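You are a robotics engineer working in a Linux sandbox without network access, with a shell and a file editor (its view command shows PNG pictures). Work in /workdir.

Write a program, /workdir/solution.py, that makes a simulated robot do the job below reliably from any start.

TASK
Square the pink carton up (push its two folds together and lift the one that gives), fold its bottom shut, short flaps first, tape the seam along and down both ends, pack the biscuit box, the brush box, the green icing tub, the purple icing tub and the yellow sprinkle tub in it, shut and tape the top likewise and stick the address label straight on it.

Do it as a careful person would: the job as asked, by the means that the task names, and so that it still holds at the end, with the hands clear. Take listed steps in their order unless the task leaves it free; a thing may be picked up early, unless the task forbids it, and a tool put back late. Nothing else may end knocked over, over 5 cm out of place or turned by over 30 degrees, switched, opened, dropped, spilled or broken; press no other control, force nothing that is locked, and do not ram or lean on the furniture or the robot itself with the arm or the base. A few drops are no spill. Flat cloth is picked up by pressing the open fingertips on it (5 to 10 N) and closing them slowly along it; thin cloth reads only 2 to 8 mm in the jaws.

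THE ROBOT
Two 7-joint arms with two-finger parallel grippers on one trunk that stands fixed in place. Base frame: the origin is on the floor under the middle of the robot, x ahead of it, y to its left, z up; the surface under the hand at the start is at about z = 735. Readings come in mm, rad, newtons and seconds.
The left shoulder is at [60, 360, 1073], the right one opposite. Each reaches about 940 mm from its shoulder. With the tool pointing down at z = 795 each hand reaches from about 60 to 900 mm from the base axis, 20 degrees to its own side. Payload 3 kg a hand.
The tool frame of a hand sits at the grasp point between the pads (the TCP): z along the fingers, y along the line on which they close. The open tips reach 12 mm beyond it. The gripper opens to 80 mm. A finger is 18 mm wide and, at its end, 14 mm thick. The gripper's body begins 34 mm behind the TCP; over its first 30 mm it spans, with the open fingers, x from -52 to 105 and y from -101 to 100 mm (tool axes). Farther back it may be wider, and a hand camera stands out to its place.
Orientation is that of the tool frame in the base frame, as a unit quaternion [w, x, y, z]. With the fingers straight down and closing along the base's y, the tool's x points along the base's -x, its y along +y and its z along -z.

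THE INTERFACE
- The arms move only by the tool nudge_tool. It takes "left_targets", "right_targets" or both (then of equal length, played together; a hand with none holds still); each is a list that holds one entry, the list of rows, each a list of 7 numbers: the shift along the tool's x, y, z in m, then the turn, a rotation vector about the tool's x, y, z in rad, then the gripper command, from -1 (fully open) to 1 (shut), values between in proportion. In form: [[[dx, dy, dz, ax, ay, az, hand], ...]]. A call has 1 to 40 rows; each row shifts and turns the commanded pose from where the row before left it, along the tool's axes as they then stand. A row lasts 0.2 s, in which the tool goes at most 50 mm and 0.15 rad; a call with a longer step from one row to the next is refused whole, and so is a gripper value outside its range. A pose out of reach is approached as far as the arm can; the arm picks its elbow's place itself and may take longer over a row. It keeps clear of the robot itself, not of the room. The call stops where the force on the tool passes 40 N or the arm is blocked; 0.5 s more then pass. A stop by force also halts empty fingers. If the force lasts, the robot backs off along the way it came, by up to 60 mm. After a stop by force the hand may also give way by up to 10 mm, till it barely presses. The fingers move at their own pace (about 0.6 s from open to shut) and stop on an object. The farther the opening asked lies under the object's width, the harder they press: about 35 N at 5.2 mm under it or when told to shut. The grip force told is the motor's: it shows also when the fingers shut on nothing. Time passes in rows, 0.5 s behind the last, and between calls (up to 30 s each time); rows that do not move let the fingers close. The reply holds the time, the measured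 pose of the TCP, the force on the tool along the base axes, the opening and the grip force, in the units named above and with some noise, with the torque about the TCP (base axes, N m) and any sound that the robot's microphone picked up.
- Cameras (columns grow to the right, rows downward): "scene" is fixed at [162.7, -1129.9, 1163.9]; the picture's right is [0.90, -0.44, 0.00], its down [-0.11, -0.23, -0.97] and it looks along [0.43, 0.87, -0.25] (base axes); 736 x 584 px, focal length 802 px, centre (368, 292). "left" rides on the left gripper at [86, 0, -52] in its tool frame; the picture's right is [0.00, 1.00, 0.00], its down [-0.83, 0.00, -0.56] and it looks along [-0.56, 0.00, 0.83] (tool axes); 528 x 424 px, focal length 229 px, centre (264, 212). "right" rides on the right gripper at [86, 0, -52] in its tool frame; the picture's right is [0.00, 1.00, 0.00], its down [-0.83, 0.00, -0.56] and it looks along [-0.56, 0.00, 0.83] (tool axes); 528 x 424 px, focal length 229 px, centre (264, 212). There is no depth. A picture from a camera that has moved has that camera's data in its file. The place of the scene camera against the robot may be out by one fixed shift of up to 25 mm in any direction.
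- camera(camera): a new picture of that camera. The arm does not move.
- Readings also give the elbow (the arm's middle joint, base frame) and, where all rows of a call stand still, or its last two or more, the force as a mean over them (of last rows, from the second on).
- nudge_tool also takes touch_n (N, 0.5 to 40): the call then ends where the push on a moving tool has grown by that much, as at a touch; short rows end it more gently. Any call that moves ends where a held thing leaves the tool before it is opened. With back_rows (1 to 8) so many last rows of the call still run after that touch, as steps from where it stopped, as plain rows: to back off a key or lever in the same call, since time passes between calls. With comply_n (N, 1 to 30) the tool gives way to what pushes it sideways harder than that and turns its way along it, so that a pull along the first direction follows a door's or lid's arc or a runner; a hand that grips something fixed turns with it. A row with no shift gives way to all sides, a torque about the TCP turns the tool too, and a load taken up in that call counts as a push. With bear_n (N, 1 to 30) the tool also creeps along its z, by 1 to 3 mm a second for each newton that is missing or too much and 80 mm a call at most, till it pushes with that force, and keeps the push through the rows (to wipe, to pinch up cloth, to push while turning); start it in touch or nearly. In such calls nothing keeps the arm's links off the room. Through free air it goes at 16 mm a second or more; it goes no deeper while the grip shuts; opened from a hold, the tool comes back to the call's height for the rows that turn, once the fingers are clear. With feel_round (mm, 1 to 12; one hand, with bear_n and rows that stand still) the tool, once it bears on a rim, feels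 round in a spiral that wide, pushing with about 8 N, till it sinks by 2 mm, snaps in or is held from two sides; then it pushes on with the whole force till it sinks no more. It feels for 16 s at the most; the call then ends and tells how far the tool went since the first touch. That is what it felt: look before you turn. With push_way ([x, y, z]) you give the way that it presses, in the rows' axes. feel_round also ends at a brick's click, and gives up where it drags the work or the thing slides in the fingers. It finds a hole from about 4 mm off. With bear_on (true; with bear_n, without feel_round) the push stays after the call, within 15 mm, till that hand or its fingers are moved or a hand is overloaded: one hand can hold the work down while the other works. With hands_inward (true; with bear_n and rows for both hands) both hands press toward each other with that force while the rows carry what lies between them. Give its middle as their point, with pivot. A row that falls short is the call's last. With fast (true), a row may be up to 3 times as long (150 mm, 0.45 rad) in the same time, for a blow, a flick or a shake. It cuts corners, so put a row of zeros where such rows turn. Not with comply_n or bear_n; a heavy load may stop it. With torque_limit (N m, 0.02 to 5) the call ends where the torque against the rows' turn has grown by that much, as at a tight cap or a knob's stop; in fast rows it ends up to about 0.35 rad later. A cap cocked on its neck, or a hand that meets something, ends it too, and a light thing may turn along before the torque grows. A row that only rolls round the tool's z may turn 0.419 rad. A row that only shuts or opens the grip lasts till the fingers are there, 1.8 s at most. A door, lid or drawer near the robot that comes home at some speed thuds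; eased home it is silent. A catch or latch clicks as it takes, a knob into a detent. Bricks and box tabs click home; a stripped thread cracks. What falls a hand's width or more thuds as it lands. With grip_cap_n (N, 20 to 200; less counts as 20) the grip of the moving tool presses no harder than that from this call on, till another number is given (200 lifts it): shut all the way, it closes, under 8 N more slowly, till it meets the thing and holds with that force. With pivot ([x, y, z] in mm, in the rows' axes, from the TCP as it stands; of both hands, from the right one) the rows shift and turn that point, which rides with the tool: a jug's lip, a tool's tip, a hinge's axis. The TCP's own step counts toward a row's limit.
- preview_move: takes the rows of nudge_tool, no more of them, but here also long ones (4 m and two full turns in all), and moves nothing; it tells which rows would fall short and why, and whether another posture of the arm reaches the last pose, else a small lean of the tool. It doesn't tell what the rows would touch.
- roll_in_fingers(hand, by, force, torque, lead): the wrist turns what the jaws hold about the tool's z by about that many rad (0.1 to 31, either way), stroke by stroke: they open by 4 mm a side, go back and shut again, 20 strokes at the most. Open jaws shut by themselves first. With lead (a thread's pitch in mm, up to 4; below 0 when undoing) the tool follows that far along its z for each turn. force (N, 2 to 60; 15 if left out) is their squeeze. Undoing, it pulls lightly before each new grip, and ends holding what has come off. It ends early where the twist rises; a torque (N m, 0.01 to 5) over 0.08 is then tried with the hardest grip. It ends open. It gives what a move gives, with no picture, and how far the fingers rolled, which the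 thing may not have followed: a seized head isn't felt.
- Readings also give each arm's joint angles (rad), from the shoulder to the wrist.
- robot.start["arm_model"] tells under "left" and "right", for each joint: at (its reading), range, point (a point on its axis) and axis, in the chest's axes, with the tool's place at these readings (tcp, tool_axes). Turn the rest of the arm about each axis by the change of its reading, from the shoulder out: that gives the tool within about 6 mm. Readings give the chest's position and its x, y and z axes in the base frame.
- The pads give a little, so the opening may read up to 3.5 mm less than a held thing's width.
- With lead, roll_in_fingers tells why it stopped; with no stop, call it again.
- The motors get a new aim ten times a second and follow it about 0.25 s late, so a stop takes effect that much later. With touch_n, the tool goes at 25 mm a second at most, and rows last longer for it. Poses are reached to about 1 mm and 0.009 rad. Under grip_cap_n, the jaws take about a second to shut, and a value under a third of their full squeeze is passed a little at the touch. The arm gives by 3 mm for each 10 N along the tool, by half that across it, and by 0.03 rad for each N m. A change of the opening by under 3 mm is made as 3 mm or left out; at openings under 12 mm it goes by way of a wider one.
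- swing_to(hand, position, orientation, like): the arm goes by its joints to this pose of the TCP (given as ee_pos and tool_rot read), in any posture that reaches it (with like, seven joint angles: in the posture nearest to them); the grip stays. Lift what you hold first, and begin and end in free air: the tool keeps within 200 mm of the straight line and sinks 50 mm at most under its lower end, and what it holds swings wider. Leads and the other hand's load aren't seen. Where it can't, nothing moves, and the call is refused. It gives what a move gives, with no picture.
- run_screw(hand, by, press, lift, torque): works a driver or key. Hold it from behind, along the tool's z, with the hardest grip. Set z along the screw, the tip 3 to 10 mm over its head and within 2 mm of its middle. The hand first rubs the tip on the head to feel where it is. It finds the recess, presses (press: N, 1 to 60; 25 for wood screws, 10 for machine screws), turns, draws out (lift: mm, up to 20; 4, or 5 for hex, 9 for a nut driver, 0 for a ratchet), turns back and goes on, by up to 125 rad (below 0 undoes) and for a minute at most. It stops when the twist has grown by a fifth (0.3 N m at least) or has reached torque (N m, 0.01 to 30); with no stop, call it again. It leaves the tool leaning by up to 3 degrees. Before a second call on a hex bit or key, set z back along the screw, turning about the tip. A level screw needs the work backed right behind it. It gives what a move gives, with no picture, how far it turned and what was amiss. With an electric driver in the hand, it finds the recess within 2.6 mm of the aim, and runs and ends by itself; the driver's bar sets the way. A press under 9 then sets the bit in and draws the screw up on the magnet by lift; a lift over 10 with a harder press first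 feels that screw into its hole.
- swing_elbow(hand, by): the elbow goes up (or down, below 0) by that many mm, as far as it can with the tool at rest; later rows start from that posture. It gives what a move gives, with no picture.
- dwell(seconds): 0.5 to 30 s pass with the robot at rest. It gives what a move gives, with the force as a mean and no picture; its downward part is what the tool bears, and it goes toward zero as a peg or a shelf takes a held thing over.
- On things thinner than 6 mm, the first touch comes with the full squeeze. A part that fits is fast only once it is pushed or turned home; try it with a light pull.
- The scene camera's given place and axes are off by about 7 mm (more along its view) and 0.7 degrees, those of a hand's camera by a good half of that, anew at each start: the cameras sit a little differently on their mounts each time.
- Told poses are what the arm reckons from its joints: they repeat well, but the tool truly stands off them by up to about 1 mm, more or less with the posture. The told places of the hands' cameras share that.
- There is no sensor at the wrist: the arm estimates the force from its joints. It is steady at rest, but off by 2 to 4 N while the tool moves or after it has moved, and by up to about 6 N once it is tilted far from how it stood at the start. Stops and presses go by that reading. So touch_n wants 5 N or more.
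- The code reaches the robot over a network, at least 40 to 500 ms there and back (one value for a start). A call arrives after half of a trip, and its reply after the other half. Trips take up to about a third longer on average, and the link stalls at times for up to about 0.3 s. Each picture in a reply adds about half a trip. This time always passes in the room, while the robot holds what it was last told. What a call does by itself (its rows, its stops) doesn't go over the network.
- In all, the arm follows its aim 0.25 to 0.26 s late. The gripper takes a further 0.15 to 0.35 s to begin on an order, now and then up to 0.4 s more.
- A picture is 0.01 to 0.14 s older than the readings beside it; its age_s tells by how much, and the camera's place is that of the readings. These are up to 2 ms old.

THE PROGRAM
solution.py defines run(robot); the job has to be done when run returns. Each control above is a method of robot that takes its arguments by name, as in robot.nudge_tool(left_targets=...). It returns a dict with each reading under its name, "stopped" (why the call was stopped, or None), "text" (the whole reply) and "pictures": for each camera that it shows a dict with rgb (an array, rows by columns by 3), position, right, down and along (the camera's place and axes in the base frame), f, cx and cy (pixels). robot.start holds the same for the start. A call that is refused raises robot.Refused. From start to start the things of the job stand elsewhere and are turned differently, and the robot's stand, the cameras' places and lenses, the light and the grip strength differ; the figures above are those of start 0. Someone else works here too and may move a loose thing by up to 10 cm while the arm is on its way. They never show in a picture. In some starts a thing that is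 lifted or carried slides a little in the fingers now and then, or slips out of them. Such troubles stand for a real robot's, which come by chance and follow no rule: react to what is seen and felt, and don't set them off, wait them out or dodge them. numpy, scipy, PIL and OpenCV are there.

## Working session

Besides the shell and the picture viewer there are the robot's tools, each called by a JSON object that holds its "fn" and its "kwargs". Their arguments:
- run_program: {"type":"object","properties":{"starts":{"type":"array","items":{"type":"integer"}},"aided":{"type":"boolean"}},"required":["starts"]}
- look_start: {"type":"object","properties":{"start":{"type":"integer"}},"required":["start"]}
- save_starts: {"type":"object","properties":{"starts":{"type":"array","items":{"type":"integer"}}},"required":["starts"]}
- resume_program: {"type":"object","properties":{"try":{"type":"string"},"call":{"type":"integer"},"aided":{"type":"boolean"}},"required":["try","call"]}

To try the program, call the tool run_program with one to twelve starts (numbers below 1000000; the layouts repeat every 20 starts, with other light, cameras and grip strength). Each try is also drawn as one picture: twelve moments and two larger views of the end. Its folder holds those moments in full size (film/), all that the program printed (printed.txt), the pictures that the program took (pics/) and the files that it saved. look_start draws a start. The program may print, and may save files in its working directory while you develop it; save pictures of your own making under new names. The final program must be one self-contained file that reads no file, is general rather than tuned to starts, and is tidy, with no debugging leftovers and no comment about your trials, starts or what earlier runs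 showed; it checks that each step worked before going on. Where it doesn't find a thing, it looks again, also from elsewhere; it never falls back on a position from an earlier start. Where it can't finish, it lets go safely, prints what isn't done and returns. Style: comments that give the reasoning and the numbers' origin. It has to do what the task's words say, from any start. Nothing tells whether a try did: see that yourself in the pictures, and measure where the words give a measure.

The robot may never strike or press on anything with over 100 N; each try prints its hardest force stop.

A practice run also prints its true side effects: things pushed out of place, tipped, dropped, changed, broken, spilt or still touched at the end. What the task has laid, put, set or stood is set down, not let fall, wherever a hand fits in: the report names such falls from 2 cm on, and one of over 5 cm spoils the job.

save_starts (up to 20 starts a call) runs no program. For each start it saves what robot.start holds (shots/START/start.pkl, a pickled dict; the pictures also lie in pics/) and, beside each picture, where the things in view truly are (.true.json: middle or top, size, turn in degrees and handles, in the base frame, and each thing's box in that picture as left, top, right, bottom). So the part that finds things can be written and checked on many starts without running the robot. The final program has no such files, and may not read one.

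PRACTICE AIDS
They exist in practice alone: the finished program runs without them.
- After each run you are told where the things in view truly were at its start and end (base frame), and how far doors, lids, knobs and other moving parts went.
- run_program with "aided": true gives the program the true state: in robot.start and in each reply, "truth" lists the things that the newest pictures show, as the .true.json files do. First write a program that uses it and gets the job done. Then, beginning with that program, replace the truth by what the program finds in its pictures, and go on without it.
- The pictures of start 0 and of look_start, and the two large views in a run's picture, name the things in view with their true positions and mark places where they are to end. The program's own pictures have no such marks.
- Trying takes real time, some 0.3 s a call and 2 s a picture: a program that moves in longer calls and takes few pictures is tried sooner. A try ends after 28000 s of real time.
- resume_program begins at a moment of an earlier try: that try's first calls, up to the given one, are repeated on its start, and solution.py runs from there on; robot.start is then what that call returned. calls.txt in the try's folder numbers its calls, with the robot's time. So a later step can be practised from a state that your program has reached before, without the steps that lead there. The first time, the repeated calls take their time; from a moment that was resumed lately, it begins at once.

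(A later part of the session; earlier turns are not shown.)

{"fn": "run_program", "kwargs": {"starts": [311,312,313,314,315,316,317,318,319,320,321,322], "aided": true}}

```text
start 311: the program ran to its end; ended at 1137 s after 646 calls; force stops 0; side effects: none; picture: runs/088_start311/film.png
truly, at the start (base frame, mm): pink carton middle [644.0, 20.0, 737.0], turned -98.0 degrees; biscuit box middle [847.0, 70.0, 752.0], turned -22.0 degrees; pink carton inside top [600.0, 26.0, 813.0], turned -98.0 degrees; brush box middle [799.0, -85.0, 745.0], turned -105.0 degrees; green icing tub middle [801.0, -210.0, 753.0], turned -62.0 degrees; purple icing tub middle [530.0, 242.0, 753.0], turned 12.0 degrees; yellow sprinkle tub middle [503.0, 333.0, 753.0], turned 116.0 degrees; address label middle [695.0, 291.0, 810.0], turned -97.0 degrees; pink carton back bottom flap middle [534.0, -116.0, 746.0], turned to 0.0 degrees (shut 90.0, open 0.0); pink carton right bottom flap middle [534.0, -146.0, 739.0], turned to -0.0 degrees (shut 90.0, open 0.0); pink carton back wall middle [622.0, -129.0, 746.0], turned to 178.0 degrees (shut 90.0, open 0.0); pink carton right wall middle [618.0, -159.0, 739.0], turned to 2.0 degrees (shut 90.0, open 0.0); label feeder middle [721.0, 287.0, 772.0], turned -97.0 degrees; pink carton right top flap middle [702.0, -171.0, 739.0], turned to -0.0 degrees (shut 90.0, open 0.0); pink carton back top flap middle [710.0, -142.0, 746.0], turned to 0.0 degrees (shut 90.0, open 0.0); pink carton front bottom flap middle [556.0, 33.0, 737.0], turned to 0.0 degrees (shut 90.0, open 0.0)
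truly, at the end (base frame, mm): pink carton middle [636.0, -34.0, 787.0], turned -95.0 degrees; address label middle [599.0, -27.0, 840.0], turned 175.0 degrees; pink carton right top flap middle [552.0, -100.0, 830.0], turned to 95.8 degrees (shut 90.0, open 0.0); pink carton right wall middle [550.0, -137.0, 787.0], turned to 87.6 degrees (shut 90.0, open 0.0); pink carton back top flap middle [520.0, -31.0, 838.0], turned to 90.0 degrees (shut 90.0, open 0.0); pink carton left top flap middle [566.0, 37.0, 832.0], turned to 93.2 degrees (shut 90.0, open 0.0); pink carton front top flap middle [598.0, -31.0, 838.0], turned to 90.4 degrees (shut 90.0, open 0.0); pink carton left wall middle [568.0, 75.0, 787.0], turned to 87.6 degrees (shut 90.0, open 0.0); red tape gun middle [641.0, -390.0, 764.0], turned 5.0 degrees; label feeder middle [721.0, 287.0, 772.0], turned -97.0 degrees; pink carton back wall middle [482.0, -28.0, 787.0], turned to 92.4 degrees (shut 90.0, open 0.0)
truly, parts that move: pink carton back bottom flap turns from 90 (shut) to 0 (open) degrees: 0 at the start, -100.4 to 90.3 on the way, 90 at the end; pink carton right bottom flap turns from 90 (shut) to 0 (open) degrees: -0 at the start, -0 to 153.8 on the way, 89.7 at the end; pink carton back wall turns from 90 (shut) to 0 (open) degrees: 178 at the start, 45 to 178 on the way, 92.4 at the end; pink carton right wall turns from 90 (shut) to 0 (open) degrees: 2 at the start, 2 to 135 on the way, 87.6 at the end; pink carton right top flap turns from 90 (shut) to 0 (open) degrees: -0 at the start, -124 to 159 on the way, 95.8 at the end; pink carton back top flap turns from 90 (shut) to 0 (open) degrees: 0 at the start, -125 to 90.5 on the way, 90 at the end; pink carton front bottom flap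 turns from 90 (shut) to 0 (open) degrees: 0 at the start, -101.2 to 90.4 on the way, 90.1 at the end; pink carton left bottom flap turns from 90 (shut) to 0 (open) degrees: 0 at the start, 0 to 150.1 on the way, 89.7 at the end
While packing the brush box: the hand meets something above the brush box. [#387 t=672]
label at [10.8 35.7 -0.2] [#646 t=1137]
The carton is packed, taped and labelled. [#646 t=1137]

start 312: the program ran to its end; ended at 1014 s after 612 calls; force stops 0; side effects: none; picture: runs/088_start312/film.png
truly, at the start (base frame, mm): pink carton middle [548.0, 71.0, 737.0], turned -80.0 degrees; biscuit box middle [745.0, 45.0, 752.0], turned -90.0 degrees; pink carton inside top [504.0, 63.0, 813.0], turned -80.0 degrees; brush box middle [736.0, -158.0, 745.0], turned -98.0 degrees; green icing tub middle [635.0, -241.0, 753.0], turned -98.0 degrees; purple icing tub middle [546.0, 243.0, 753.0], turned 167.0 degrees; yellow sprinkle tub middle [845.0, 29.0, 753.0], turned 88.0 degrees; address label middle [770.0, 216.0, 810.0], turned -86.0 degrees; pink carton back bottom flap middle [486.0, -92.0, 746.0], turned to 0.0 degrees (shut 90.0, open 0.0); pink carton right bottom flap middle [494.0, -121.0, 739.0], turned to -0.0 degrees (shut 90.0, open 0.0); pink carton back wall middle [573.0, -77.0, 746.0], turned to 178.0 degrees (shut 90.0, open 0.0); pink carton right wall middle [578.0, -107.0, 739.0], turned to 2.0 degrees (shut 90.0, open 0.0); pink carton right top flap middle [662.0, -93.0, 739.0], turned to -0.0 degrees (shut 90.0, open 0.0); pink carton back top flap middle [661.0, -62.0, 746.0], turned to 0.0 degrees (shut 90.0, open 0.0); pink carton left wall middle [543.0, 100.0, 743.0], turned to 2.0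 degrees (shut 90.0, open 0.0); pink carton left bottom flap middle [459.0, 86.0, 743.0], turned to 0.0 degrees (shut 90.0, open 0.0)
truly, at the end (base frame, mm): pink carton middle [593.0, -41.0, 787.0], turned -93.0 degrees; address label middle [554.0, -30.0, 840.0], turned 177.0 degrees; pink carton right top flap middle [512.0, -108.0, 831.0], turned to 94.4 degrees (shut 90.0, open 0.0); pink carton right wall middle [511.0, -146.0, 787.0], turned to 88.3 degrees (shut 90.0, open 0.0); pink carton back top flap middle [477.0, -40.0, 838.0], turned to 90.1 degrees (shut 90.0, open 0.0); pink carton front top flap middle [555.0, -39.0, 838.0], turned to 90.5 degrees (shut 90.0, open 0.0); red tape gun middle [583.0, -402.0, 764.0], turned 9.0 degrees; pink carton left top flap middle [520.0, 29.0, 831.0], turned to 95.4 degrees (shut 90.0, open 0.0); pink carton left wall middle [521.0, 67.0, 787.0], turned to 88.3 degrees (shut 90.0, open 0.0); pink carton back wall middle [439.0, -38.0, 787.0], turned to 91.7 degrees (shut 90.0, open 0.0)
truly, parts that move: pink carton back bottom flap turns from 90 (shut) to 0 (open) degrees: 0 at the start, -99.3 to 90.4 on the way, 90 at the end; pink carton right bottom flap turns from 90 (shut) to 0 (open) degrees: -0 at the start, -0 to 152.2 on the way, 89.7 at the end; pink carton back wall turns from 90 (shut) to 0 (open) degrees: 178 at the start, 45 to 178 on the way, 91.7 at the end; pink carton right wall turns from 90 (shut) to 0 (open) degrees: 2 at the start, 2 to 135 on the way, 88.3 at the end; pink carton right top flap turns from 90 (shut) to 0 (open) degrees: -0 at the start, -125.3 to 156.9 on the way, 94.4 at the end; pink carton back top flap turns from 90 (shut) to 0 (open) degrees: 0 at the start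, -124.9 to 90.5 on the way, 90.1 at the end; pink carton left wall turns from 90 (shut) to 0 (open) degrees: 2 at the start, 2 to 135 on the way, 88.3 at the end; pink carton left bottom flap turns from 90 (shut) to 0 (open) degrees: 0 at the start, 0 to 152.5 on the way, 89.7 at the end
label at [14.7 33.2  0.4] [#610 t=1014]
The carton is packed, taped and labelled. [#610 t=1014]

start 313: the program ran to its end; ended at 1066 s after 631 calls; force stops 0; side effects: none; picture: runs/088_start313/film.png
truly, at the start (base frame, mm): pink carton middle [526.0, -19.0, 737.0], turned -106.0 degrees; biscuit box middle [769.0, 68.0, 752.0], turned 90.0 degrees; pink carton inside top [483.0, -6.0, 813.0], turned -106.0 degrees; brush box middle [716.0, -93.0, 745.0], turned -103.0 degrees; green icing tub middle [666.0, -256.0, 753.0], turned -68.0 degrees; purple icing tub middle [544.0, 392.0, 753.0], turned -146.0 degrees; yellow sprinkle tub middle [416.0, 156.0, 753.0], turned 120.0 degrees; address label middle [711.0, 234.0, 810.0], turned -64.0 degrees; pink carton back top flap middle [570.0, -187.0, 746.0], turned to 0.0 degrees (shut 90.0, open 0.0); label feeder middle [734.0, 245.0, 772.0], turned -64.0 degrees; pink carton right top flap middle [558.0, -215.0, 739.0], turned to -0.0 degrees (shut 90.0, open 0.0); pink carton back wall middle [485.0, -163.0, 746.0], turned to 178.0 degrees (shut 90.0, open 0.0); pink carton right wall middle [477.0, -192.0, 739.0], turned to 2.0 degrees (shut 90.0, open 0.0); red tape gun middle [524.0, -388.0, 764.0], turned 7.0 degrees; pink carton back bottom flap middle [399.0, -139.0, 746.0], turned to 0.0 degrees (shut 90.0, open 0.0); pink carton right bottom flap middle [395.0, -169.0, 739.0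], turned to -0.0 degrees (shut 90.0, open 0.0)
truly, at the end (base frame, mm): pink carton middle [550.0, -64.0, 787.0], turned -93.0 degrees; address label middle [509.0, -56.0, 840.0], turned 178.0 degrees; pink carton right top flap middle [469.0, -132.0, 831.0], turned to 94.2 degrees (shut 90.0, open 0.0); pink carton right wall middle [468.0, -170.0, 787.0], turned to 88.1 degrees (shut 90.0, open 0.0); pink carton front top flap middle [512.0, -63.0, 838.0], turned to 90.4 degrees (shut 90.0, open 0.0); pink carton back top flap middle [435.0, -64.0, 838.0], turned to 90.1 degrees (shut 90.0, open 0.0); red tape gun middle [522.0, -395.0, 764.0], turned 7.0 degrees; pink carton left top flap middle [478.0, 6.0, 831.0], turned to 95.2 degrees (shut 90.0, open 0.0); pink carton back wall middle [396.0, -62.0, 787.0], turned to 91.9 degrees (shut 90.0, open 0.0); pink carton left wall middle [478.0, 44.0, 787.0], turned to 88.1 degrees (shut 90.0, open 0.0)
truly, parts that move: pink carton back top flap turns from 90 (shut) to 0 (open) degrees: 0 at the start, -125.3 to 90.5 on the way, 90.1 at the end; pink carton right top flap turns from 90 (shut) to 0 (open) degrees: -0 at the start, -124.6 to 156.4 on the way, 94.2 at the end; pink carton back wall turns from 90 (shut) to 0 (open) degrees: 178 at the start, 45 to 178 on the way, 91.9 at the end; pink carton right wall turns from 90 (shut) to 0 (open) degrees: 2 at the start, 2 to 135 on the way, 88.1 at the end; pink carton back bottom flap turns from 90 (shut) to 0 (open) degrees: 0 at the start, -99.1 to 90.4 on the way, 90 at the end; pink carton right bottom flap turns from 90 (shut) to 0 (open) degrees: -0 at the start, -0 to 154.9 on the way, 89.7 at the end; pink carton front top flap turns from 90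 (shut) to 0 (open) degrees: 0 at the start, -122.1 to 90.5 on the way, 90.4 at the end; pink carton left bottom flap turns from 90 (shut) to 0 (open) degrees: 0 at the start, 0 to 152.9 on the way, 89.7 at the end
While packing the yellow sprinkle tub: the yellow sprinkle tub has been moved. [#312 t=555]
While packing the brush box: the hand meets something above the brush box. [#386 t=658]
label at [ 2.1 31.4  0.2] [#629 t=1065]
The carton is packed, taped and labelled. [#629 t=1065]

start 314: the program ran to its end; ended at 1069 s after 652 calls; force stops 0; side effects: none; picture: runs/088_start314/film.png
truly, at the start (base frame, mm): pink carton middle [415.0, 15.0, 737.0], turned -90.0 degrees; biscuit box middle [661.0, 51.0, 752.0], turned 150.0 degrees; pink carton inside top [370.0, 15.0, 813.0], turned -90.0 degrees; brush box middle [590.0, -120.0, 745.0], turned -90.0 degrees; green icing tub middle [623.0, -237.0, 753.0], turned -70.0 degrees; purple icing tub middle [318.0, 321.0, 753.0], turned -89.0 degrees; yellow sprinkle tub middle [319.0, 161.0, 753.0], turned 170.0 degrees; address label middle [530.0, 245.0, 810.0], turned -90.0 degrees; label feeder middle [556.0, 245.0, 772.0], turned -90.0 degrees; carton leaflet middle [769.0, -245.0, 868.0], turned -90.0 degrees; pink carton back top flap middle [504.0, -135.0, 746.0], turned to 0.0 degrees (shut 90.0, open 0.0); pink carton right top flap middle [500.0, -165.0, 739.0], turned to -0.0 degrees (shut 90.0, open 0.0); red tape gun middle [454.0, -386.0, 764.0], turned 10.0 degrees; pink carton right wall middle [415.0, -165.0, 739.0], turned to 2.0 degrees (shut 90.0, open 0.0); pink carton back wall middle [415.0, -135.0, 746.0], turned to 178.0 degrees (shut 90.0, open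 0.0); pink carton front top flap middle [504.0, 15.0, 737.0], turned to 0.0 degrees (shut 90.0, open 0.0)
truly, at the end (base frame, mm): pink carton middle [522.0, -52.0, 787.0], turned -91.0 degrees; address label middle [482.0, -44.0, 840.0], turned 179.0 degrees; pink carton right top flap middle [443.0, -120.0, 830.0], turned to 96.2 degrees (shut 90.0, open 0.0); label feeder middle [556.0, 245.0, 772.0], turned -90.0 degrees; pink carton right wall middle [443.0, -158.0, 787.0], turned to 88.7 degrees (shut 90.0, open 0.0); red tape gun middle [450.0, -395.0, 764.0], turned 10.0 degrees; pink carton front top flap middle [484.0, -51.0, 838.0], turned to 90.4 degrees (shut 90.0, open 0.0); pink carton back top flap middle [406.0, -52.0, 838.0], turned to 90.2 degrees (shut 90.0, open 0.0); pink carton left top flap middle [447.0, 17.0, 832.0], turned to 93.3 degrees (shut 90.0, open 0.0); pink carton left wall middle [447.0, 55.0, 787.0], turned to 88.7 degrees (shut 90.0, open 0.0); carton leaflet middle [769.0, -245.0, 868.0], turned -90.0 degrees; pink carton back wall middle [368.0, -51.0, 787.0], turned to 91.3 degrees (shut 90.0, open 0.0)
truly, parts that move: pink carton back top flap turns from 90 (shut) to 0 (open) degrees: 0 at the start, -124.5 to 90.6 on the way, 90.2 at the end; pink carton right top flap turns from 90 (shut) to 0 (open) degrees: -0 at the start, -122.7 to 159.6 on the way, 96.2 at the end; pink carton right wall turns from 90 (shut) to 0 (open) degrees: 2 at the start, 2 to 135 on the way, 88.7 at the end; pink carton back wall turns from 90 (shut) to 0 (open) degrees: 178 at the start, 45 to 178 on the way, 91.3 at the end; pink carton front top flap turns from 90 (shut) to 0 (open) degrees: 0 at the start, -121.7 to 90.5 on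 the way, 90.4 at the end; pink carton right bottom flap turns from 90 (shut) to 0 (open) degrees: -0 at the start, -0.1 to 155.2 on the way, 89.7 at the end; pink carton left wall turns from 90 (shut) to 0 (open) degrees: 2 at the start, 2 to 135 on the way, 88.7 at the end; pink carton left top flap turns from 90 (shut) to 0 (open) degrees: 0 at the start, -124.2 to 155 on the way, 93.3 at the end
While squaring the carton up: the carton is not seen. [#29 t=38]
While taping the bottom: the tape gun has slipped out of the hand. [#131 t=238]
label at [ 8.3 35.  -0. ] [#648 t=1069]
The carton is packed, taped and labelled. [#648 t=1069]

start 315: the program ran to its end; ended at 1332 s after 675 calls; force stops 0; side effects: none; picture: runs/088_start315/film.png
truly, at the start (base frame, mm): pink carton middle [465.0, 27.0, 737.0], turned -71.0 degrees; biscuit box middle [791.0, 139.0, 752.0], turned -87.0 degrees; pink carton inside top [423.0, 12.0, 813.0], turned -71.0 degrees; brush box middle [687.0, -148.0, 745.0], turned -91.0 degrees; green icing tub middle [700.0, 18.0, 753.0], turned -162.0 degrees; purple icing tub middle [416.0, 316.0, 753.0], turned 66.0 degrees; yellow sprinkle tub middle [632.0, 316.0, 753.0], turned 151.0 degrees; address label middle [619.0, 203.0, 810.0], turned -93.0 degrees; pink carton back wall middle [515.0, -115.0, 746.0], turned to 178.0 degrees (shut 90.0, open 0.0); pink carton right wall middle [525.0, -143.0, 739.0], turned to 2.0 degrees (shut 90.0, open 0.0); pink carton back top flap middle [599.0, -85.0, 746.0], turned to 0.0 degrees (shut 90.0, open 0.0); pink carton right top flap middle [605.0, -115.0, 739.0], turned to -0.0 degrees (shut 90.0, open 0.0); label feeder middle [645.0, 201.0, 772.0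], turned -93.0 degrees; pink carton right bottom flap middle [444.0, -171.0, 739.0], turned to -0.0 degrees (shut 90.0, open 0.0); pink carton back bottom flap middle [431.0, -144.0, 746.0], turned to 0.0 degrees (shut 90.0, open 0.0); red tape gun middle [551.0, -381.0, 764.0], turned 3.0 degrees
truly, at the end (base frame, mm): pink carton middle [529.0, -51.0, 787.0], turned -92.0 degrees; address label middle [486.0, -47.0, 840.0], turned 179.0 degrees; pink carton right top flap middle [449.0, -119.0, 832.0], turned to 92.9 degrees (shut 90.0, open 0.0); pink carton right wall middle [449.0, -157.0, 787.0], turned to 88.3 degrees (shut 90.0, open 0.0); pink carton front top flap middle [490.0, -50.0, 838.0], turned to 90.4 degrees (shut 90.0, open 0.0); pink carton back top flap middle [413.0, -51.0, 838.0], turned to 90.1 degrees (shut 90.0, open 0.0); red tape gun middle [557.0, -383.0, 764.0], turned 3.0 degrees; label feeder middle [645.0, 201.0, 772.0], turned -93.0 degrees; pink carton left top flap middle [455.0, 18.0, 831.0], turned to 95.1 degrees (shut 90.0, open 0.0); pink carton left wall middle [455.0, 56.0, 787.0], turned to 88.3 degrees (shut 90.0, open 0.0); pink carton back wall middle [375.0, -50.0, 787.0], turned to 91.7 degrees (shut 90.0, open 0.0)
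truly, parts that move: pink carton back wall turns from 90 (shut) to 0 (open) degrees: 178 at the start, 45 to 178 on the way, 91.7 at the end; pink carton right wall turns from 90 (shut) to 0 (open) degrees: 2 at the start, 2 to 135 on the way, 88.3 at the end; pink carton back top flap turns from 90 (shut) to 0 (open) degrees: 0 at the start, -122.3 to 90.5 on the way, 90.1 at the end; pink carton right top flap turns from 90 (shut) to 0 (open) degrees: -0 at the start, -125 to 154.4 on the way, 92.9 at the end; pink carton right bottom flap turns from 90 (shut) to 0 (open) degrees: -0 at the start, -0.1 to 152 on the way, 89.7 at the end; pink carton back bottom flap turns from 90 (shut) to 0 (open) degrees: 0 at the start, -100.5 to 90.4 on the way, 90 at the end; pink carton front top flap turns from 90 (shut) to 0 (open) degrees: 0 at the start, -122.9 to 90.5 on the way, 90.4 at the end; pink carton left top flap turns from 90 (shut) to 0 (open) degrees: 0 at the start, -124.3 to 157.9 on the way, 95.1 at the end
While squaring the carton up: the carton is not seen. [#39 t=61]
While packing the purple icing tub: the purple icing tub has slipped out of the hand. [#304 t=632]
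While packing the yellow sprinkle tub: the yellow sprinkle tub has slipped out of the hand. [#346 t=710]
While packing the brush box: the brush box has been moved. [#427 t=842]
While packing the brush box: the hand meets something above the brush box. [#443 t=868]
label at [ 5.4 33.5  0.8] [#672 t=1330]
The carton is packed, taped and labelled. [#672 t=1330]

start 316: the program ran to its end; ended at 1056 s after 619 calls; force stops 0; side effects: none; picture: runs/088_start316/film.png
truly, at the start (base frame, mm): pink carton middle [503.0, 76.0, 737.0], turned -100.0 degrees; biscuit box middle [702.0, 145.0, 752.0], turned 80.0 degrees; pink carton inside top [459.0, 84.0, 813.0], turned -100.0 degrees; brush box middle [689.0, -49.0, 745.0], turned -99.0 degrees; green icing tub middle [655.0, -196.0, 753.0], turned -29.0 degrees; purple icing tub middle [492.0, 252.0, 753.0], turned 63.0 degrees; yellow sprinkle tub middle [506.0, 416.0, 753.0], turned -74.0 degrees; address label middle [665.0, 294.0, 810.0], turned -102.0 degrees; pink carton back top flap middle [565.0, -87.0, 746.0], turned to 0.0 degrees (shut 90.0, open 0.0); pink carton right top flap middle [556.0, -116.0, 739.0], turned to -0.0 degrees (shut 90.0, open 0.0); carton leaflet middle [879.0, -180.0, 868.0], turned -103.0 degrees; pink carton back wall middle [477.0, -72.0, 746.0], turned to 178.0 degrees (shut 90.0, open 0.0); pink carton right wall middle [472.0, -101.0, 739.0], turned to 2.0 degrees (shut 90.0, open 0.0); red tape gun middle [482.0, -339.0, 764.0], turned 10.0 degrees; label feeder middle [690.0, 289.0, 772.0], turned -102.0 degrees; pink carton front top flap middle [591.0, 61.0, 737.0], turned to 0.0 degrees (shut 90.0, open 0.0)
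truly, at the end (base frame, mm): pink carton middle [520.0, -40.0, 787.0], turned -91.0 degrees; address label middle [479.0, -35.0, 840.0], turned 180.0 degrees; pink carton right top flap middle [442.0, -111.0, 831.0], turned to 94.5 degrees (shut 90.0, open 0.0); red tape gun middle [484.0, -347.0, 764.0], turned 7.0 degrees; pink carton right wall middle [442.0, -149.0, 787.0], turned to 88.1 degrees (shut 90.0, open 0.0); pink carton front top flap middle [482.0, -40.0, 838.0], turned to 90.4 degrees (shut 90.0, open 0.0); pink carton back top flap middle [405.0, -44.0, 838.0], turned to 90.2 degrees (shut 90.0, open 0.0); pink carton left top flap middle [446.0, 27.0, 832.0], turned to 93.7 degrees (shut 90.0, open 0.0); label feeder middle [690.0, 289.0, 772.0], turned -101.0 degrees; pink carton left wall middle [445.0, 65.0, 787.0], turned to 88.1 degrees (shut 90.0, open 0.0); pink carton right bottom flap middle [442.0, -110.0, 740.0], turned to 89.7 degrees (shut 90.0, open 0.0)
truly, parts that move: pink carton back top flap turns from 90 (shut) to 0 (open) degrees: 0 at the start, -125.5 to 90.5 on the way, 90.2 at the end; pink carton right top flap turns from 90 (shut) to 0 (open) degrees: -0 at the start, -125.2 to 156.9 on the way, 94.5 at the end; pink carton back wall turns from 90 (shut) to 0 (open) degrees: 178 at the start, 45 to 178 on the way, 91.9 at the end; pink carton right wall turns from 90 (shut) to 0 (open) degrees: 2 at the start, 2 to 135 on the way, 88.1 at the end; pink carton front top flap turns from 90 (shut) to 0 (open) degrees: 0 at the start, -121.1 to 90.4 on the way, 90.4 at the end; pink carton left top flap turns from 90 (shut) to 0 (open) degrees: 0 at the start, -123.5 to 155.8 on the way, 93.7 at the end; pink carton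 left bottom flap turns from 90 (shut) to 0 (open) degrees: 0 at the start, 0 to 150 on the way, 89.7 at the end; pink carton left wall turns from 90 (shut) to 0 (open) degrees: 2 at the start, 2 to 135 on the way, 88.1 at the end
While squaring the carton up: the carton is not seen. [#29 t=38]
While squaring the carton up: the carton is not seen. [#52 t=70]
label at [ 3.7 34.3  0.3] [#616 t=1055]
The carton is packed, taped and labelled. [#616 t=1055]

start 317: the program ran to its end; ended at 1153 s after 685 calls; force stops 0; side effects: none; picture: runs/088_start317/film.png
truly, at the start (base frame, mm): pink carton middle [644.0, 42.0, 737.0], turned -99.0 degrees; biscuit box middle [807.0, 80.0, 752.0], turned -101.0 degrees; pink carton inside top [599.0, 49.0, 813.0], turned -99.0 degrees; brush box middle [803.0, -70.0, 745.0], turned -102.0 degrees; green icing tub middle [792.0, -231.0, 753.0], turned -81.0 degrees; purple icing tub middle [619.0, 228.0, 753.0], turned 41.0 degrees; yellow sprinkle tub middle [535.0, 241.0, 753.0], turned 32.0 degrees; address label middle [748.0, 240.0, 810.0], turned -72.0 degrees; pink carton right wall middle [617.0, -136.0, 739.0], turned to 2.0 degrees (shut 90.0, open 0.0); pink carton right top flap middle [701.0, -149.0, 739.0], turned to -0.0 degrees (shut 90.0, open 0.0); pink carton left bottom flap middle [564.0, 85.0, 743.0], turned to 0.0 degrees (shut 90.0, open 0.0); pink carton back wall middle [621.0, -106.0, 746.0], turned to 178.0 degrees (shut 90.0, open 0.0); pink carton back top flap middle [709.0, -119.0, 746.0], turned to 0.0 degrees (shut 90.0, open 0.0); red tape gun middle [677.0, -358.0, 764.0], turned 8.0 degrees; pink carton right bottom flap middle [533.0, -123.0, 739.0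], turned to -0.0 degrees (shut 90.0, open 0.0); pink carton front bottom flap middle [556.0, 56.0, 737.0], turned to 0.0 degrees (shut 90.0, open 0.0)
truly, at the end (base frame, mm): pink carton middle [660.0, -43.0, 787.0], turned -92.0 degrees; address label middle [621.0, -38.0, 840.0], turned 178.0 degrees; pink carton right top flap middle [581.0, -111.0, 832.0], turned to 93.9 degrees (shut 90.0, open 0.0); pink carton right wall middle [580.0, -150.0, 787.0], turned to 88.6 degrees (shut 90.0, open 0.0); pink carton back top flap middle [545.0, -43.0, 838.0], turned to 90.1 degrees (shut 90.0, open 0.0); pink carton front top flap middle [622.0, -42.0, 838.0], turned to 90.4 degrees (shut 90.0, open 0.0); pink carton left top flap middle [586.0, 26.0, 832.0], turned to 93.7 degrees (shut 90.0, open 0.0); pink carton left wall middle [586.0, 64.0, 787.0], turned to 88.6 degrees (shut 90.0, open 0.0); pink carton back wall middle [507.0, -42.0, 787.0], turned to 91.4 degrees (shut 90.0, open 0.0); red tape gun middle [681.0, -359.0, 764.0], turned 7.0 degrees
truly, parts that move: pink carton right wall turns from 90 (shut) to 0 (open) degrees: 2 at the start, 2 to 135 on the way, 88.6 at the end; pink carton right top flap turns from 90 (shut) to 0 (open) degrees: -0 at the start, -123.1 to 156.1 on the way, 93.9 at the end; pink carton left bottom flap turns from 90 (shut) to 0 (open) degrees: 0 at the start, 0 to 151.8 on the way, 89.7 at the end; pink carton back wall turns from 90 (shut) to 0 (open) degrees: 178 at the start, 45 to 178 on the way, 91.4 at the end; pink carton back top flap turns from 90 (shut) to 0 (open) degrees: 0 at the start, -124.3 to 90.5 on the way, 90.1 at the end; pink carton right bottom flap turns from 90 (shut) to 0 (open) degrees: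 -0 at the start, -0 to 151.5 on the way, 89.7 at the end; pink carton front bottom flap turns from 90 (shut) to 0 (open) degrees: 0 at the start, -99.6 to 90.4 on the way, 90.1 at the end; pink carton back bottom flap turns from 90 (shut) to 0 (open) degrees: 0 at the start, -100.1 to 90.4 on the way, 90 at the end
While packing the yellow sprinkle tub: the yellow sprinkle tub has slipped out of the hand. [#324 t=569]
While packing the yellow sprinkle tub: the yellow sprinkle tub has slipped out of the hand. [#346 t=598]
While packing the yellow sprinkle tub: the yellow sprinkle tub has slipped out of the hand. [#368 t=629]
label at [ 9.1 36.   0.1] [#682 t=1153]
The carton is packed, taped and labelled. [#682 t=1153]

start 318: the program ran to its end; ended at 1097 s after 566 calls; force stops 0; side effects: none; picture: runs/088_start318/film.png
truly, at the start (base frame, mm): pink carton middle [507.0, -26.0, 737.0], turned -92.0 degrees; biscuit box middle [736.0, 146.0, 752.0], turned 76.0 degrees; pink carton inside top [462.0, -25.0, 813.0], turned -92.0 degrees; brush box middle [713.0, -104.0, 745.0], turned -96.0 degrees; green icing tub middle [726.0, -247.0, 753.0], turned -1.0 degrees; purple icing tub middle [403.0, 214.0, 753.0], turned -36.0 degrees; yellow sprinkle tub middle [437.0, 345.0, 753.0], turned -63.0 degrees; address label middle [551.0, 240.0, 810.0], turned -113.0 degrees; label feeder middle [575.0, 230.0, 772.0], turned -113.0 degrees; pink carton back wall middle [501.0, -176.0, 746.0], turned to 178.0 degrees (shut 90.0, open 0.0); pink carton back top flap middle [590.0, -180.0, 746.0], turned to 0.0 degrees (shut 90.0, open 0.0); pink carton right wall middle [500.0, -207.0, 739.0], turned to 2.0 degrees (shut 90.0,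 open 0.0); pink carton right top flap middle [585.0, -210.0, 739.0], turned to -0.0 degrees (shut 90.0, open 0.0); pink carton back bottom flap middle [412.0, -173.0, 746.0], turned to 0.0 degrees (shut 90.0, open 0.0); pink carton left wall middle [508.0, 4.0, 743.0], turned to 2.0 degrees (shut 90.0, open 0.0); pink carton front top flap middle [596.0, -30.0, 737.0], turned to 0.0 degrees (shut 90.0, open 0.0)
truly, at the end (base frame, mm): pink carton middle [518.0, -76.0, 787.0], turned -92.0 degrees; address label middle [476.0, -69.0, 840.0], turned 179.0 degrees; pink carton right top flap middle [438.0, -144.0, 832.0], turned to 93.3 degrees (shut 90.0, open 0.0); pink carton right wall middle [438.0, -183.0, 787.0], turned to 88.6 degrees (shut 90.0, open 0.0); pink carton front top flap middle [479.0, -75.0, 838.0], turned to 90.4 degrees (shut 90.0, open 0.0); pink carton back top flap middle [402.0, -76.0, 838.0], turned to 90.1 degrees (shut 90.0, open 0.0); label feeder middle [575.0, 230.0, 772.0], turned -113.0 degrees; red tape gun middle [561.0, -370.0, 764.0], turned 6.0 degrees; pink carton left top flap middle [443.0, -7.0, 832.0], turned to 93.6 degrees (shut 90.0, open 0.0); pink carton back wall middle [364.0, -75.0, 787.0], turned to 91.4 degrees (shut 90.0, open 0.0); pink carton left wall middle [443.0, 31.0, 787.0], turned to 88.6 degrees (shut 90.0, open 0.0)
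truly, parts that move: pink carton back wall turns from 90 (shut) to 0 (open) degrees: 178 at the start, 45 to 178 on the way, 91.4 at the end; pink carton back top flap turns from 90 (shut) to 0 (open) degrees: 0 at the start, -126.4 to 90.5 on the way, 90.1 at the end; pink carton right wall turns from 90 (shut) to 0 (open) degrees: 2 at the start, 2 to 135 on the way, 88.6 at the end; pink carton right top flap turns from 90 (shut) to 0 (open) degrees: -0 at the start, -123.4 to 154.9 on the way, 93.3 at the end; pink carton back bottom flap turns from 90 (shut) to 0 (open) degrees: 0 at the start, -100 to 90.4 on the way, 90 at the end; pink carton left wall turns from 90 (shut) to 0 (open) degrees: 2 at the start, 2 to 135 on the way, 88.6 at the end; pink carton front top flap turns from 90 (shut) to 0 (open) degrees: 0 at the start, -122.5 to 90.5 on the way, 90.4 at the end; pink carton right bottom flap turns from 90 (shut) to 0 (open) degrees: -0 at the start, -0 to 153.3 on the way, 89.7 at the end
label at [ 3.4 32.6 -0. ] [#564 t=1096]
The carton is packed, taped and labelled. [#564 t=1096]

start 319: the program ran to its end; ended at 1113 s after 630 calls; force stops 0; side effects: none; picture: runs/088_start319/film.png
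truly, at the start (base frame, mm): pink carton middle [490.0, 55.0, 737.0], turned -81.0 degrees; biscuit box middle [749.0, 94.0, 752.0], turned 101.0 degrees; pink carton inside top [446.0, 48.0, 813.0], turned -81.0 degrees; brush box middle [660.0, 215.0, 745.0], turned 176.0 degrees; green icing tub middle [748.0, -41.0, 753.0], turned 87.0 degrees; purple icing tub middle [398.0, 285.0, 753.0], turned -175.0 degrees; yellow sprinkle tub middle [519.0, 216.0, 753.0], turned -54.0 degrees; address label middle [601.0, 340.0, 810.0], turned -76.0 degrees; label feeder middle [626.0, 346.0, 772.0], turned -76.0 degrees; pink carton back wall middle [514.0, -93.0, 746.0], turned to 178.0 degrees (shut 90.0, open 0.0); pink carton right wall middle [519.0, -123.0, 739.0], turned to 2.0 degrees (shut 90.0, open 0.0); red tape gun middle [561.0, -263.0, 764.0], turned 16.0 degrees; pink carton back top flap middle [602.0, -79.0, 746.0], turned to 0.0 degrees (shut 90.0, open 0.0); pink carton back bottom flap middle [426.0, -107.0, 746.0], turned to 0.0 degrees (shut 90.0, open 0.0); pink carton right bottom flap middle [435.0, -136.0, 739.0], turned to -0.0 degrees (shut 90.0, open 0.0); pink carton front top flap middle [578.0, 69.0, 737.0], turned to 0.0 degrees (shut 90.0, open 0.0)
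truly, at the end (base frame, mm): pink carton middle [575.0, -52.0, 787.0], turned -90.0 degrees; address label middle [535.0, -47.0, 840.0], turned 180.0 degrees; pink carton right top flap middle [497.0, -122.0, 832.0], turned to 93.4 degrees (shut 90.0, open 0.0); pink carton right wall middle [497.0, -160.0, 787.0], turned to 88.6 degrees (shut 90.0, open 0.0); red tape gun middle [503.0, -373.0, 762.0], turned 70.0 degrees; pink carton back top flap middle [459.0, -54.0, 838.0], turned to 90.0 degrees (shut 90.0, open 0.0); pink carton front top flap middle [537.0, -51.0, 838.0], turned to 90.5 degrees (shut 90.0, open 0.0); label feeder middle [626.0, 346.0, 772.0], turned -76.0 degrees; pink carton left top flap middle [499.0, 16.0, 831.0], turned to 95.0 degrees (shut 90.0, open 0.0); pink carton left wall middle [499.0, 54.0, 787.0], turned to 88.6 degrees (shut 90.0, open 0.0); pink carton back wall middle [421.0, -54.0, 787.0], turned to 91.4 degrees (shut 90.0, open 0.0)
truly, parts that move: pink carton back wall turns from 90 (shut) to 0 (open) degrees: 178 at the start, 45 to 178 on the way, 91.4 at the end; pink carton right wall turns from 90 (shut) to 0 (open) degrees: 2 at the start, 2 to 135 on the way, 88.6 at the end; pink carton back top flap turns from 90 (shut) to 0 (open) degrees: 0 at the start, -125.6 to 90.5 on the way, 90 at the end; pink carton back bottom flap turns from 90 (shut) to 0 (open) degrees: 0 at the start, -100.5 to 90.5 on the way, 90.2 at the end; pink carton right bottom flap turns from 90 (shut) to 0 (open) degrees: -0 at the start, -0 to 152.3 on the way, 89.7 at the end; pink carton front top flap turns from 90 (shut) to 0 (open) degrees: 0 at the start, -123 to 90.5 on the way, 90.5 at the end; pink carton left wall turns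 from 90 (shut) to 0 (open) degrees: 2 at the start, 2 to 135 on the way, 88.6 at the end; pink carton left top flap turns from 90 (shut) to 0 (open) degrees: 0 at the start, -126 to 157.7 on the way, 95 at the end
While packing the yellow sprinkle tub: the yellow sprinkle tub has slipped out of the hand. [#322 t=580]
While taping the top: the tape gun has slipped out of the hand. [#529 t=948]
label at [ 3.  35.3  0.2] [#626 t=1112]
The carton is packed, taped and labelled. [#626 t=1112]

start 320: the program ran to its end; ended at 1038 s after 536 calls; force stops 0; side effects: none; picture: runs/088_start320/film.png
truly, at the start (base frame, mm): pink carton middle [586.0, -56.0, 737.0], turned -108.0 degrees; biscuit box middle [786.0, 44.0, 752.0], turned -62.0 degrees; pink carton inside top [544.0, -42.0, 813.0], turned -108.0 degrees; brush box middle [792.0, -124.0, 745.0], turned -71.0 degrees; green icing tub middle [753.0, -253.0, 753.0], turned -94.0 degrees; purple icing tub middle [564.0, 355.0, 753.0], turned -59.0 degrees; yellow sprinkle tub middle [658.0, 207.0, 753.0], turned 126.0 degrees; address label middle [811.0, 202.0, 810.0], turned -84.0 degrees; pink carton back top flap middle [625.0, -226.0, 746.0], turned to 0.0 degrees (shut 90.0, open 0.0); pink carton right top flap middle [612.0, -253.0, 739.0], turned to -0.0 degrees (shut 90.0, open 0.0); red tape gun middle [636.0, -384.0, 764.0], turned 3.0 degrees; pink carton back wall middle [540.0, -199.0, 746.0], turned to 178.0 degrees (shut 90.0, open 0.0); pink carton right wall middle [531.0, -227.0, 739.0], turned to 2.0 degrees (shut 90.0, open 0.0); pink carton front top flap middle [671.0, -83.0, 737.0], turned to 0.0 degrees (shut 90.0, open 0.0); pink carton back bottom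 flap middle [456.0, -171.0, 746.0], turned to 0.0 degrees (shut 90.0, open 0.0); pink carton right bottom flap middle [450.0, -201.0, 739.0], turned to -0.0 degrees (shut 90.0, open 0.0)
truly, at the end (base frame, mm): pink carton middle [591.0, -48.0, 787.0], turned -90.0 degrees; address label middle [549.0, -43.0, 840.0], turned 180.0 degrees; pink carton right top flap middle [513.0, -119.0, 831.0], turned to 94.1 degrees (shut 90.0, open 0.0); pink carton right wall middle [514.0, -157.0, 787.0], turned to 88.2 degrees (shut 90.0, open 0.0); pink carton back top flap middle [476.0, -53.0, 838.0], turned to 90.1 degrees (shut 90.0, open 0.0); pink carton front top flap middle [553.0, -48.0, 838.0], turned to 90.4 degrees (shut 90.0, open 0.0); pink carton left top flap middle [515.0, 18.0, 831.0], turned to 94.2 degrees (shut 90.0, open 0.0); red tape gun middle [641.0, -385.0, 764.0], turned 3.0 degrees; pink carton left wall middle [514.0, 56.0, 787.0], turned to 88.2 degrees (shut 90.0, open 0.0); pink carton back wall middle [438.0, -53.0, 787.0], turned to 91.8 degrees (shut 90.0, open 0.0)
truly, parts that move: pink carton back top flap turns from 90 (shut) to 0 (open) degrees: 0 at the start, -125 to 90.5 on the way, 90.1 at the end; pink carton right top flap turns from 90 (shut) to 0 (open) degrees: -0 at the start, -124 to 156.2 on the way, 94.1 at the end; pink carton back wall turns from 90 (shut) to 0 (open) degrees: 178 at the start, 45 to 178 on the way, 91.8 at the end; pink carton right wall turns from 90 (shut) to 0 (open) degrees: 2 at the start, 2 to 135 on the way, 88.2 at the end; pink carton front top flap turns from 90 (shut) to 0 (open) degrees: 0 at the start, -122.5 to 90.5 on the way, 90.4 at the end; pink carton back bottom flap turns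 from 90 (shut) to 0 (open) degrees: 0 at the start, -101.3 to 90.4 on the way, 90 at the end; pink carton right bottom flap turns from 90 (shut) to 0 (open) degrees: -0 at the start, -0 to 152.2 on the way, 89.7 at the end; pink carton left bottom flap turns from 90 (shut) to 0 (open) degrees: 0 at the start, 0 to 151.1 on the way, 89.7 at the end
label at [ 5.2 33.9  0.1] [#536 t=1037]
The carton is packed, taped and labelled. [#536 t=1037]

start 321: the program ran to its end; ended at 784 s after 454 calls; force stops 0; side effects: none; picture: runs/088_start321/film.png
truly, at the start (base frame, mm): pink carton middle [438.0, 55.0, 737.0], turned -83.0 degrees; biscuit box middle [682.0, 77.0, 752.0], turned 6.0 degrees; pink carton inside top [394.0, 49.0, 813.0], turned -83.0 degrees; brush box middle [627.0, 213.0, 745.0], turned 7.0 degrees; green icing tub middle [693.0, -2.0, 753.0], turned 65.0 degrees; purple icing tub middle [404.0, 297.0, 753.0], turned -7.0 degrees; yellow sprinkle tub middle [389.0, 447.0, 753.0], turned 109.0 degrees; address label middle [575.0, 345.0, 810.0], turned -108.0 degrees; pink carton back wall middle [457.0, -93.0, 746.0], turned to 178.0 degrees (shut 90.0, open 0.0); pink carton back top flap middle [545.0, -82.0, 746.0], turned to 0.0 degrees (shut 90.0, open 0.0); pink carton right wall middle [461.0, -124.0, 739.0], turned to 2.0 degrees (shut 90.0, open 0.0); pink carton back bottom flap middle [369.0, -105.0, 746.0], turned to 0.0 degrees (shut 90.0, open 0.0); pink carton right bottom flap middle [377.0, -134.0, 739.0], turned to -0.0 degrees (shut 90.0, open 0.0); pink carton front top flap middle [526.0, 67.0, 737.0], turned to 0.0 degrees (shut 90.0, open 0.0); pink carton left wall middle [434.0,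 85.0, 743.0], turned to 2.0 degrees (shut 90.0, open 0.0); pink carton left top flap middle [518.0, 96.0, 743.0], turned to 0.0 degrees (shut 90.0, open 0.0)
truly, at the end (base frame, mm): pink carton middle [525.0, -44.0, 787.0], turned -90.0 degrees; biscuit box middle [682.0, 77.0, 752.0], turned 6.0 degrees; pink carton inside top [448.0, -43.0, 743.0], turned -90.0 degrees; brush box middle [627.0, 213.0, 745.0], turned 7.0 degrees; green icing tub middle [483.0, -66.0, 759.0], turned 78.0 degrees; purple icing tub middle [442.0, 307.0, 759.0], turned -8.0 degrees; yellow sprinkle tub middle [389.0, 447.0, 753.0], turned 109.0 degrees; address label middle [575.0, 345.0, 810.0], turned -108.0 degrees; pink carton right top flap middle [448.0, -188.0, 846.0], turned to -71.8 degrees (shut 90.0, open 0.0); pink carton left top flap middle [448.0, 98.0, 846.0], turned to -71.6 degrees (shut 90.0, open 0.0); pink carton right wall middle [447.0, -152.0, 787.0], turned to 88.7 degrees (shut 90.0, open 0.0); red tape gun middle [523.0, -267.0, 764.0], turned 13.0 degrees; label feeder middle [600.0, 337.0, 772.0], turned -108.0 degrees; pink carton front top flap middle [561.0, -44.0, 851.0], turned to -69.4 degrees (shut 90.0, open 0.0); pink carton back top flap middle [335.0, -45.0, 850.0], turned to -71.0 degrees (shut 90.0, open 0.0); pink carton left wall middle [449.0, 62.0, 787.0], turned to 88.7 degrees (shut 90.0, open 0.0)
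truly, parts that move: pink carton back wall turns from 90 (shut) to 0 (open) degrees: 178 at the start, 45 to 178 on the way, 91.3 at the end; pink carton back top flap turns from 90 (shut) to 0 (open) degrees: 0 at the start, -123.4 to 1.1 on the way, -71 at the end; pink carton right wall turns from 90 (shut) to 0 (open) degrees: 2 at the start, 2 to 135 on the way, 88.7 at the end; pink carton back bottom flap turns from 90 (shut) to 0 (open) degrees: 0 at the start, -98.8 to 90.4 on the way, 90.1 at the end; pink carton right bottom flap turns from 90 (shut) to 0 (open) degrees: -0 at the start, -0 to 150.9 on the way, 89.9 at the end; pink carton front top flap turns from 90 (shut) to 0 (open) degrees: 0 at the start, -121 to 1.1 on the way, -69.4 at the end; pink carton left wall turns from 90 (shut) to 0 (open) degrees: 2 at the start, 2 to 135 on the way, 88.7 at the end; pink carton left top flap turns from 90 (shut) to 0 (open) degrees: 0 at the start, -124.3 to 0 on the way, -71.6 at the end
While packing the purple icing tub: the purple icing tub has slipped out of the hand. [#309 t=566]
While packing the purple icing tub: the purple icing tub has been moved. [#339 t=610]
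While packing the purple icing tub: the purple icing tub is not between the fingers. [#372 t=659]
While packing the purple icing tub: the purple icing tub is not seen. [#400 t=702]
While packing the purple icing tub: the purple icing tub is not seen. [#420 t=736]
While packing the purple icing tub: the purple icing tub is not seen. [#448 t=777]
Not done: packing the purple icing tub, packing the yellow sprinkle tub, packing the biscuit box, packing the brush box, folding the top shut, taping the top, sticking the label on. [#449 t=778]

start 322: the program ran to its end; ended at 1008 s after 584 calls; force stops 0; side effects: none; picture: runs/088_start322/film.png
truly, at the start (base frame, mm): pink carton middle [515.0, 115.0, 737.0], turned -90.0 degrees; biscuit box middle [782.0, 221.0, 752.0], turned -108.0 degrees; pink carton inside top [470.0, 115.0, 813.0], turned -90.0 degrees; brush box middle [704.0, -9.0, 745.0], turned -72.0 degrees; green icing tub middle [723.0, -145.0, 753.0], turned 170.0 degrees; purple icing tub middle [518.0, 286.0, 753.0], turned -159.0 degrees; yellow sprinkle tub middle [407.0, 414.0, 753.0], turned -58.0 degrees; address label middle [630.0, 345.0, 810.0], turned -90.0 degrees; label feeder middle [656.0, 345.0, 772.0], turned -90.0 degrees; pink carton left wall middle [515.0, 145.0, 743.0], turned to 2.0 degrees (shut 90.0, open 0.0); pink carton left top flap middle [600.0, 145.0, 743.0], turned to 0.0 degrees (shut 90.0, open 0.0); pink carton left bottom flap middle [430.0, 145.0, 743.0], turned to 0.0 degrees (shut 90.0, open 0.0); pink carton front top flap middle [604.0, 115.0, 737.0], turned to 0.0 degrees (shut 90.0, open 0.0); pink carton front bottom flap middle [426.0, 115.0, 737.0], turned to 0.0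 degrees (shut 90.0, open 0.0); red tape gun middle [554.0, -286.0, 764.0], turned 10.0 degrees
truly, at the end (base frame, mm): pink carton middle [589.0, -40.0, 787.0], turned -91.0 degrees; address label middle [549.0, -32.0, 840.0], turned 180.0 degrees; pink carton right top flap middle [510.0, -109.0, 832.0], turned to 93.2 degrees (shut 90.0, open 0.0); pink carton right wall middle [510.0, -147.0, 787.0], turned to 88.2 degrees (shut 90.0, open 0.0); red tape gun middle [551.0, -290.0, 764.0], turned 9.0 degrees; pink carton back top flap middle [474.0, -42.0, 838.0], turned to 90.0 degrees (shut 90.0, open 0.0); pink carton front top flap middle [551.0, -39.0, 838.0], turned to 90.4 degrees (shut 90.0, open 0.0); label feeder middle [656.0, 345.0, 772.0], turned -90.0 degrees; pink carton left top flap middle [514.0, 28.0, 832.0], turned to 93.3 degrees (shut 90.0, open 0.0); pink carton left wall middle [514.0, 66.0, 787.0], turned to 88.2 degrees (shut 90.0, open 0.0); pink carton back wall middle [435.0, -42.0, 787.0], turned to 91.8 degrees (shut 90.0, open 0.0)
truly, parts that move: pink carton left wall turns from 90 (shut) to 0 (open) degrees: 2 at the start, 2 to 135 on the way, 88.2 at the end; pink carton left top flap turns from 90 (shut) to 0 (open) degrees: 0 at the start, -124.2 to 155.1 on the way, 93.3 at the end; pink carton left bottom flap turns from 90 (shut) to 0 (open) degrees: 0 at the start, 0 to 151.3 on the way, 89.7 at the end; pink carton front top flap turns from 90 (shut) to 0 (open) degrees: 0 at the start, -120.3 to 90.4 on the way, 90.4 at the end; pink carton front bottom flap turns from 90 (shut) to 0 (open) degrees: 0 at the start, -100.8 to 90.4 on the way, 90 at the end; pink carton back wall turns from 90 (shut) to 0 (open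) degrees: 178 at the start, 45 to 178 on the way, 91.8 at the end; pink carton right wall turns from 90 (shut) to 0 (open) degrees: 2 at the start, 2 to 135 on the way, 88.2 at the end; pink carton right bottom flap turns from 90 (shut) to 0 (open) degrees: -0 at the start, -0 to 151.6 on the way, 89.7 at the end
label at [10.  35.1  0.9] [#583 t=1008]
The carton is packed, taped and labelled. [#583 t=1008]
```

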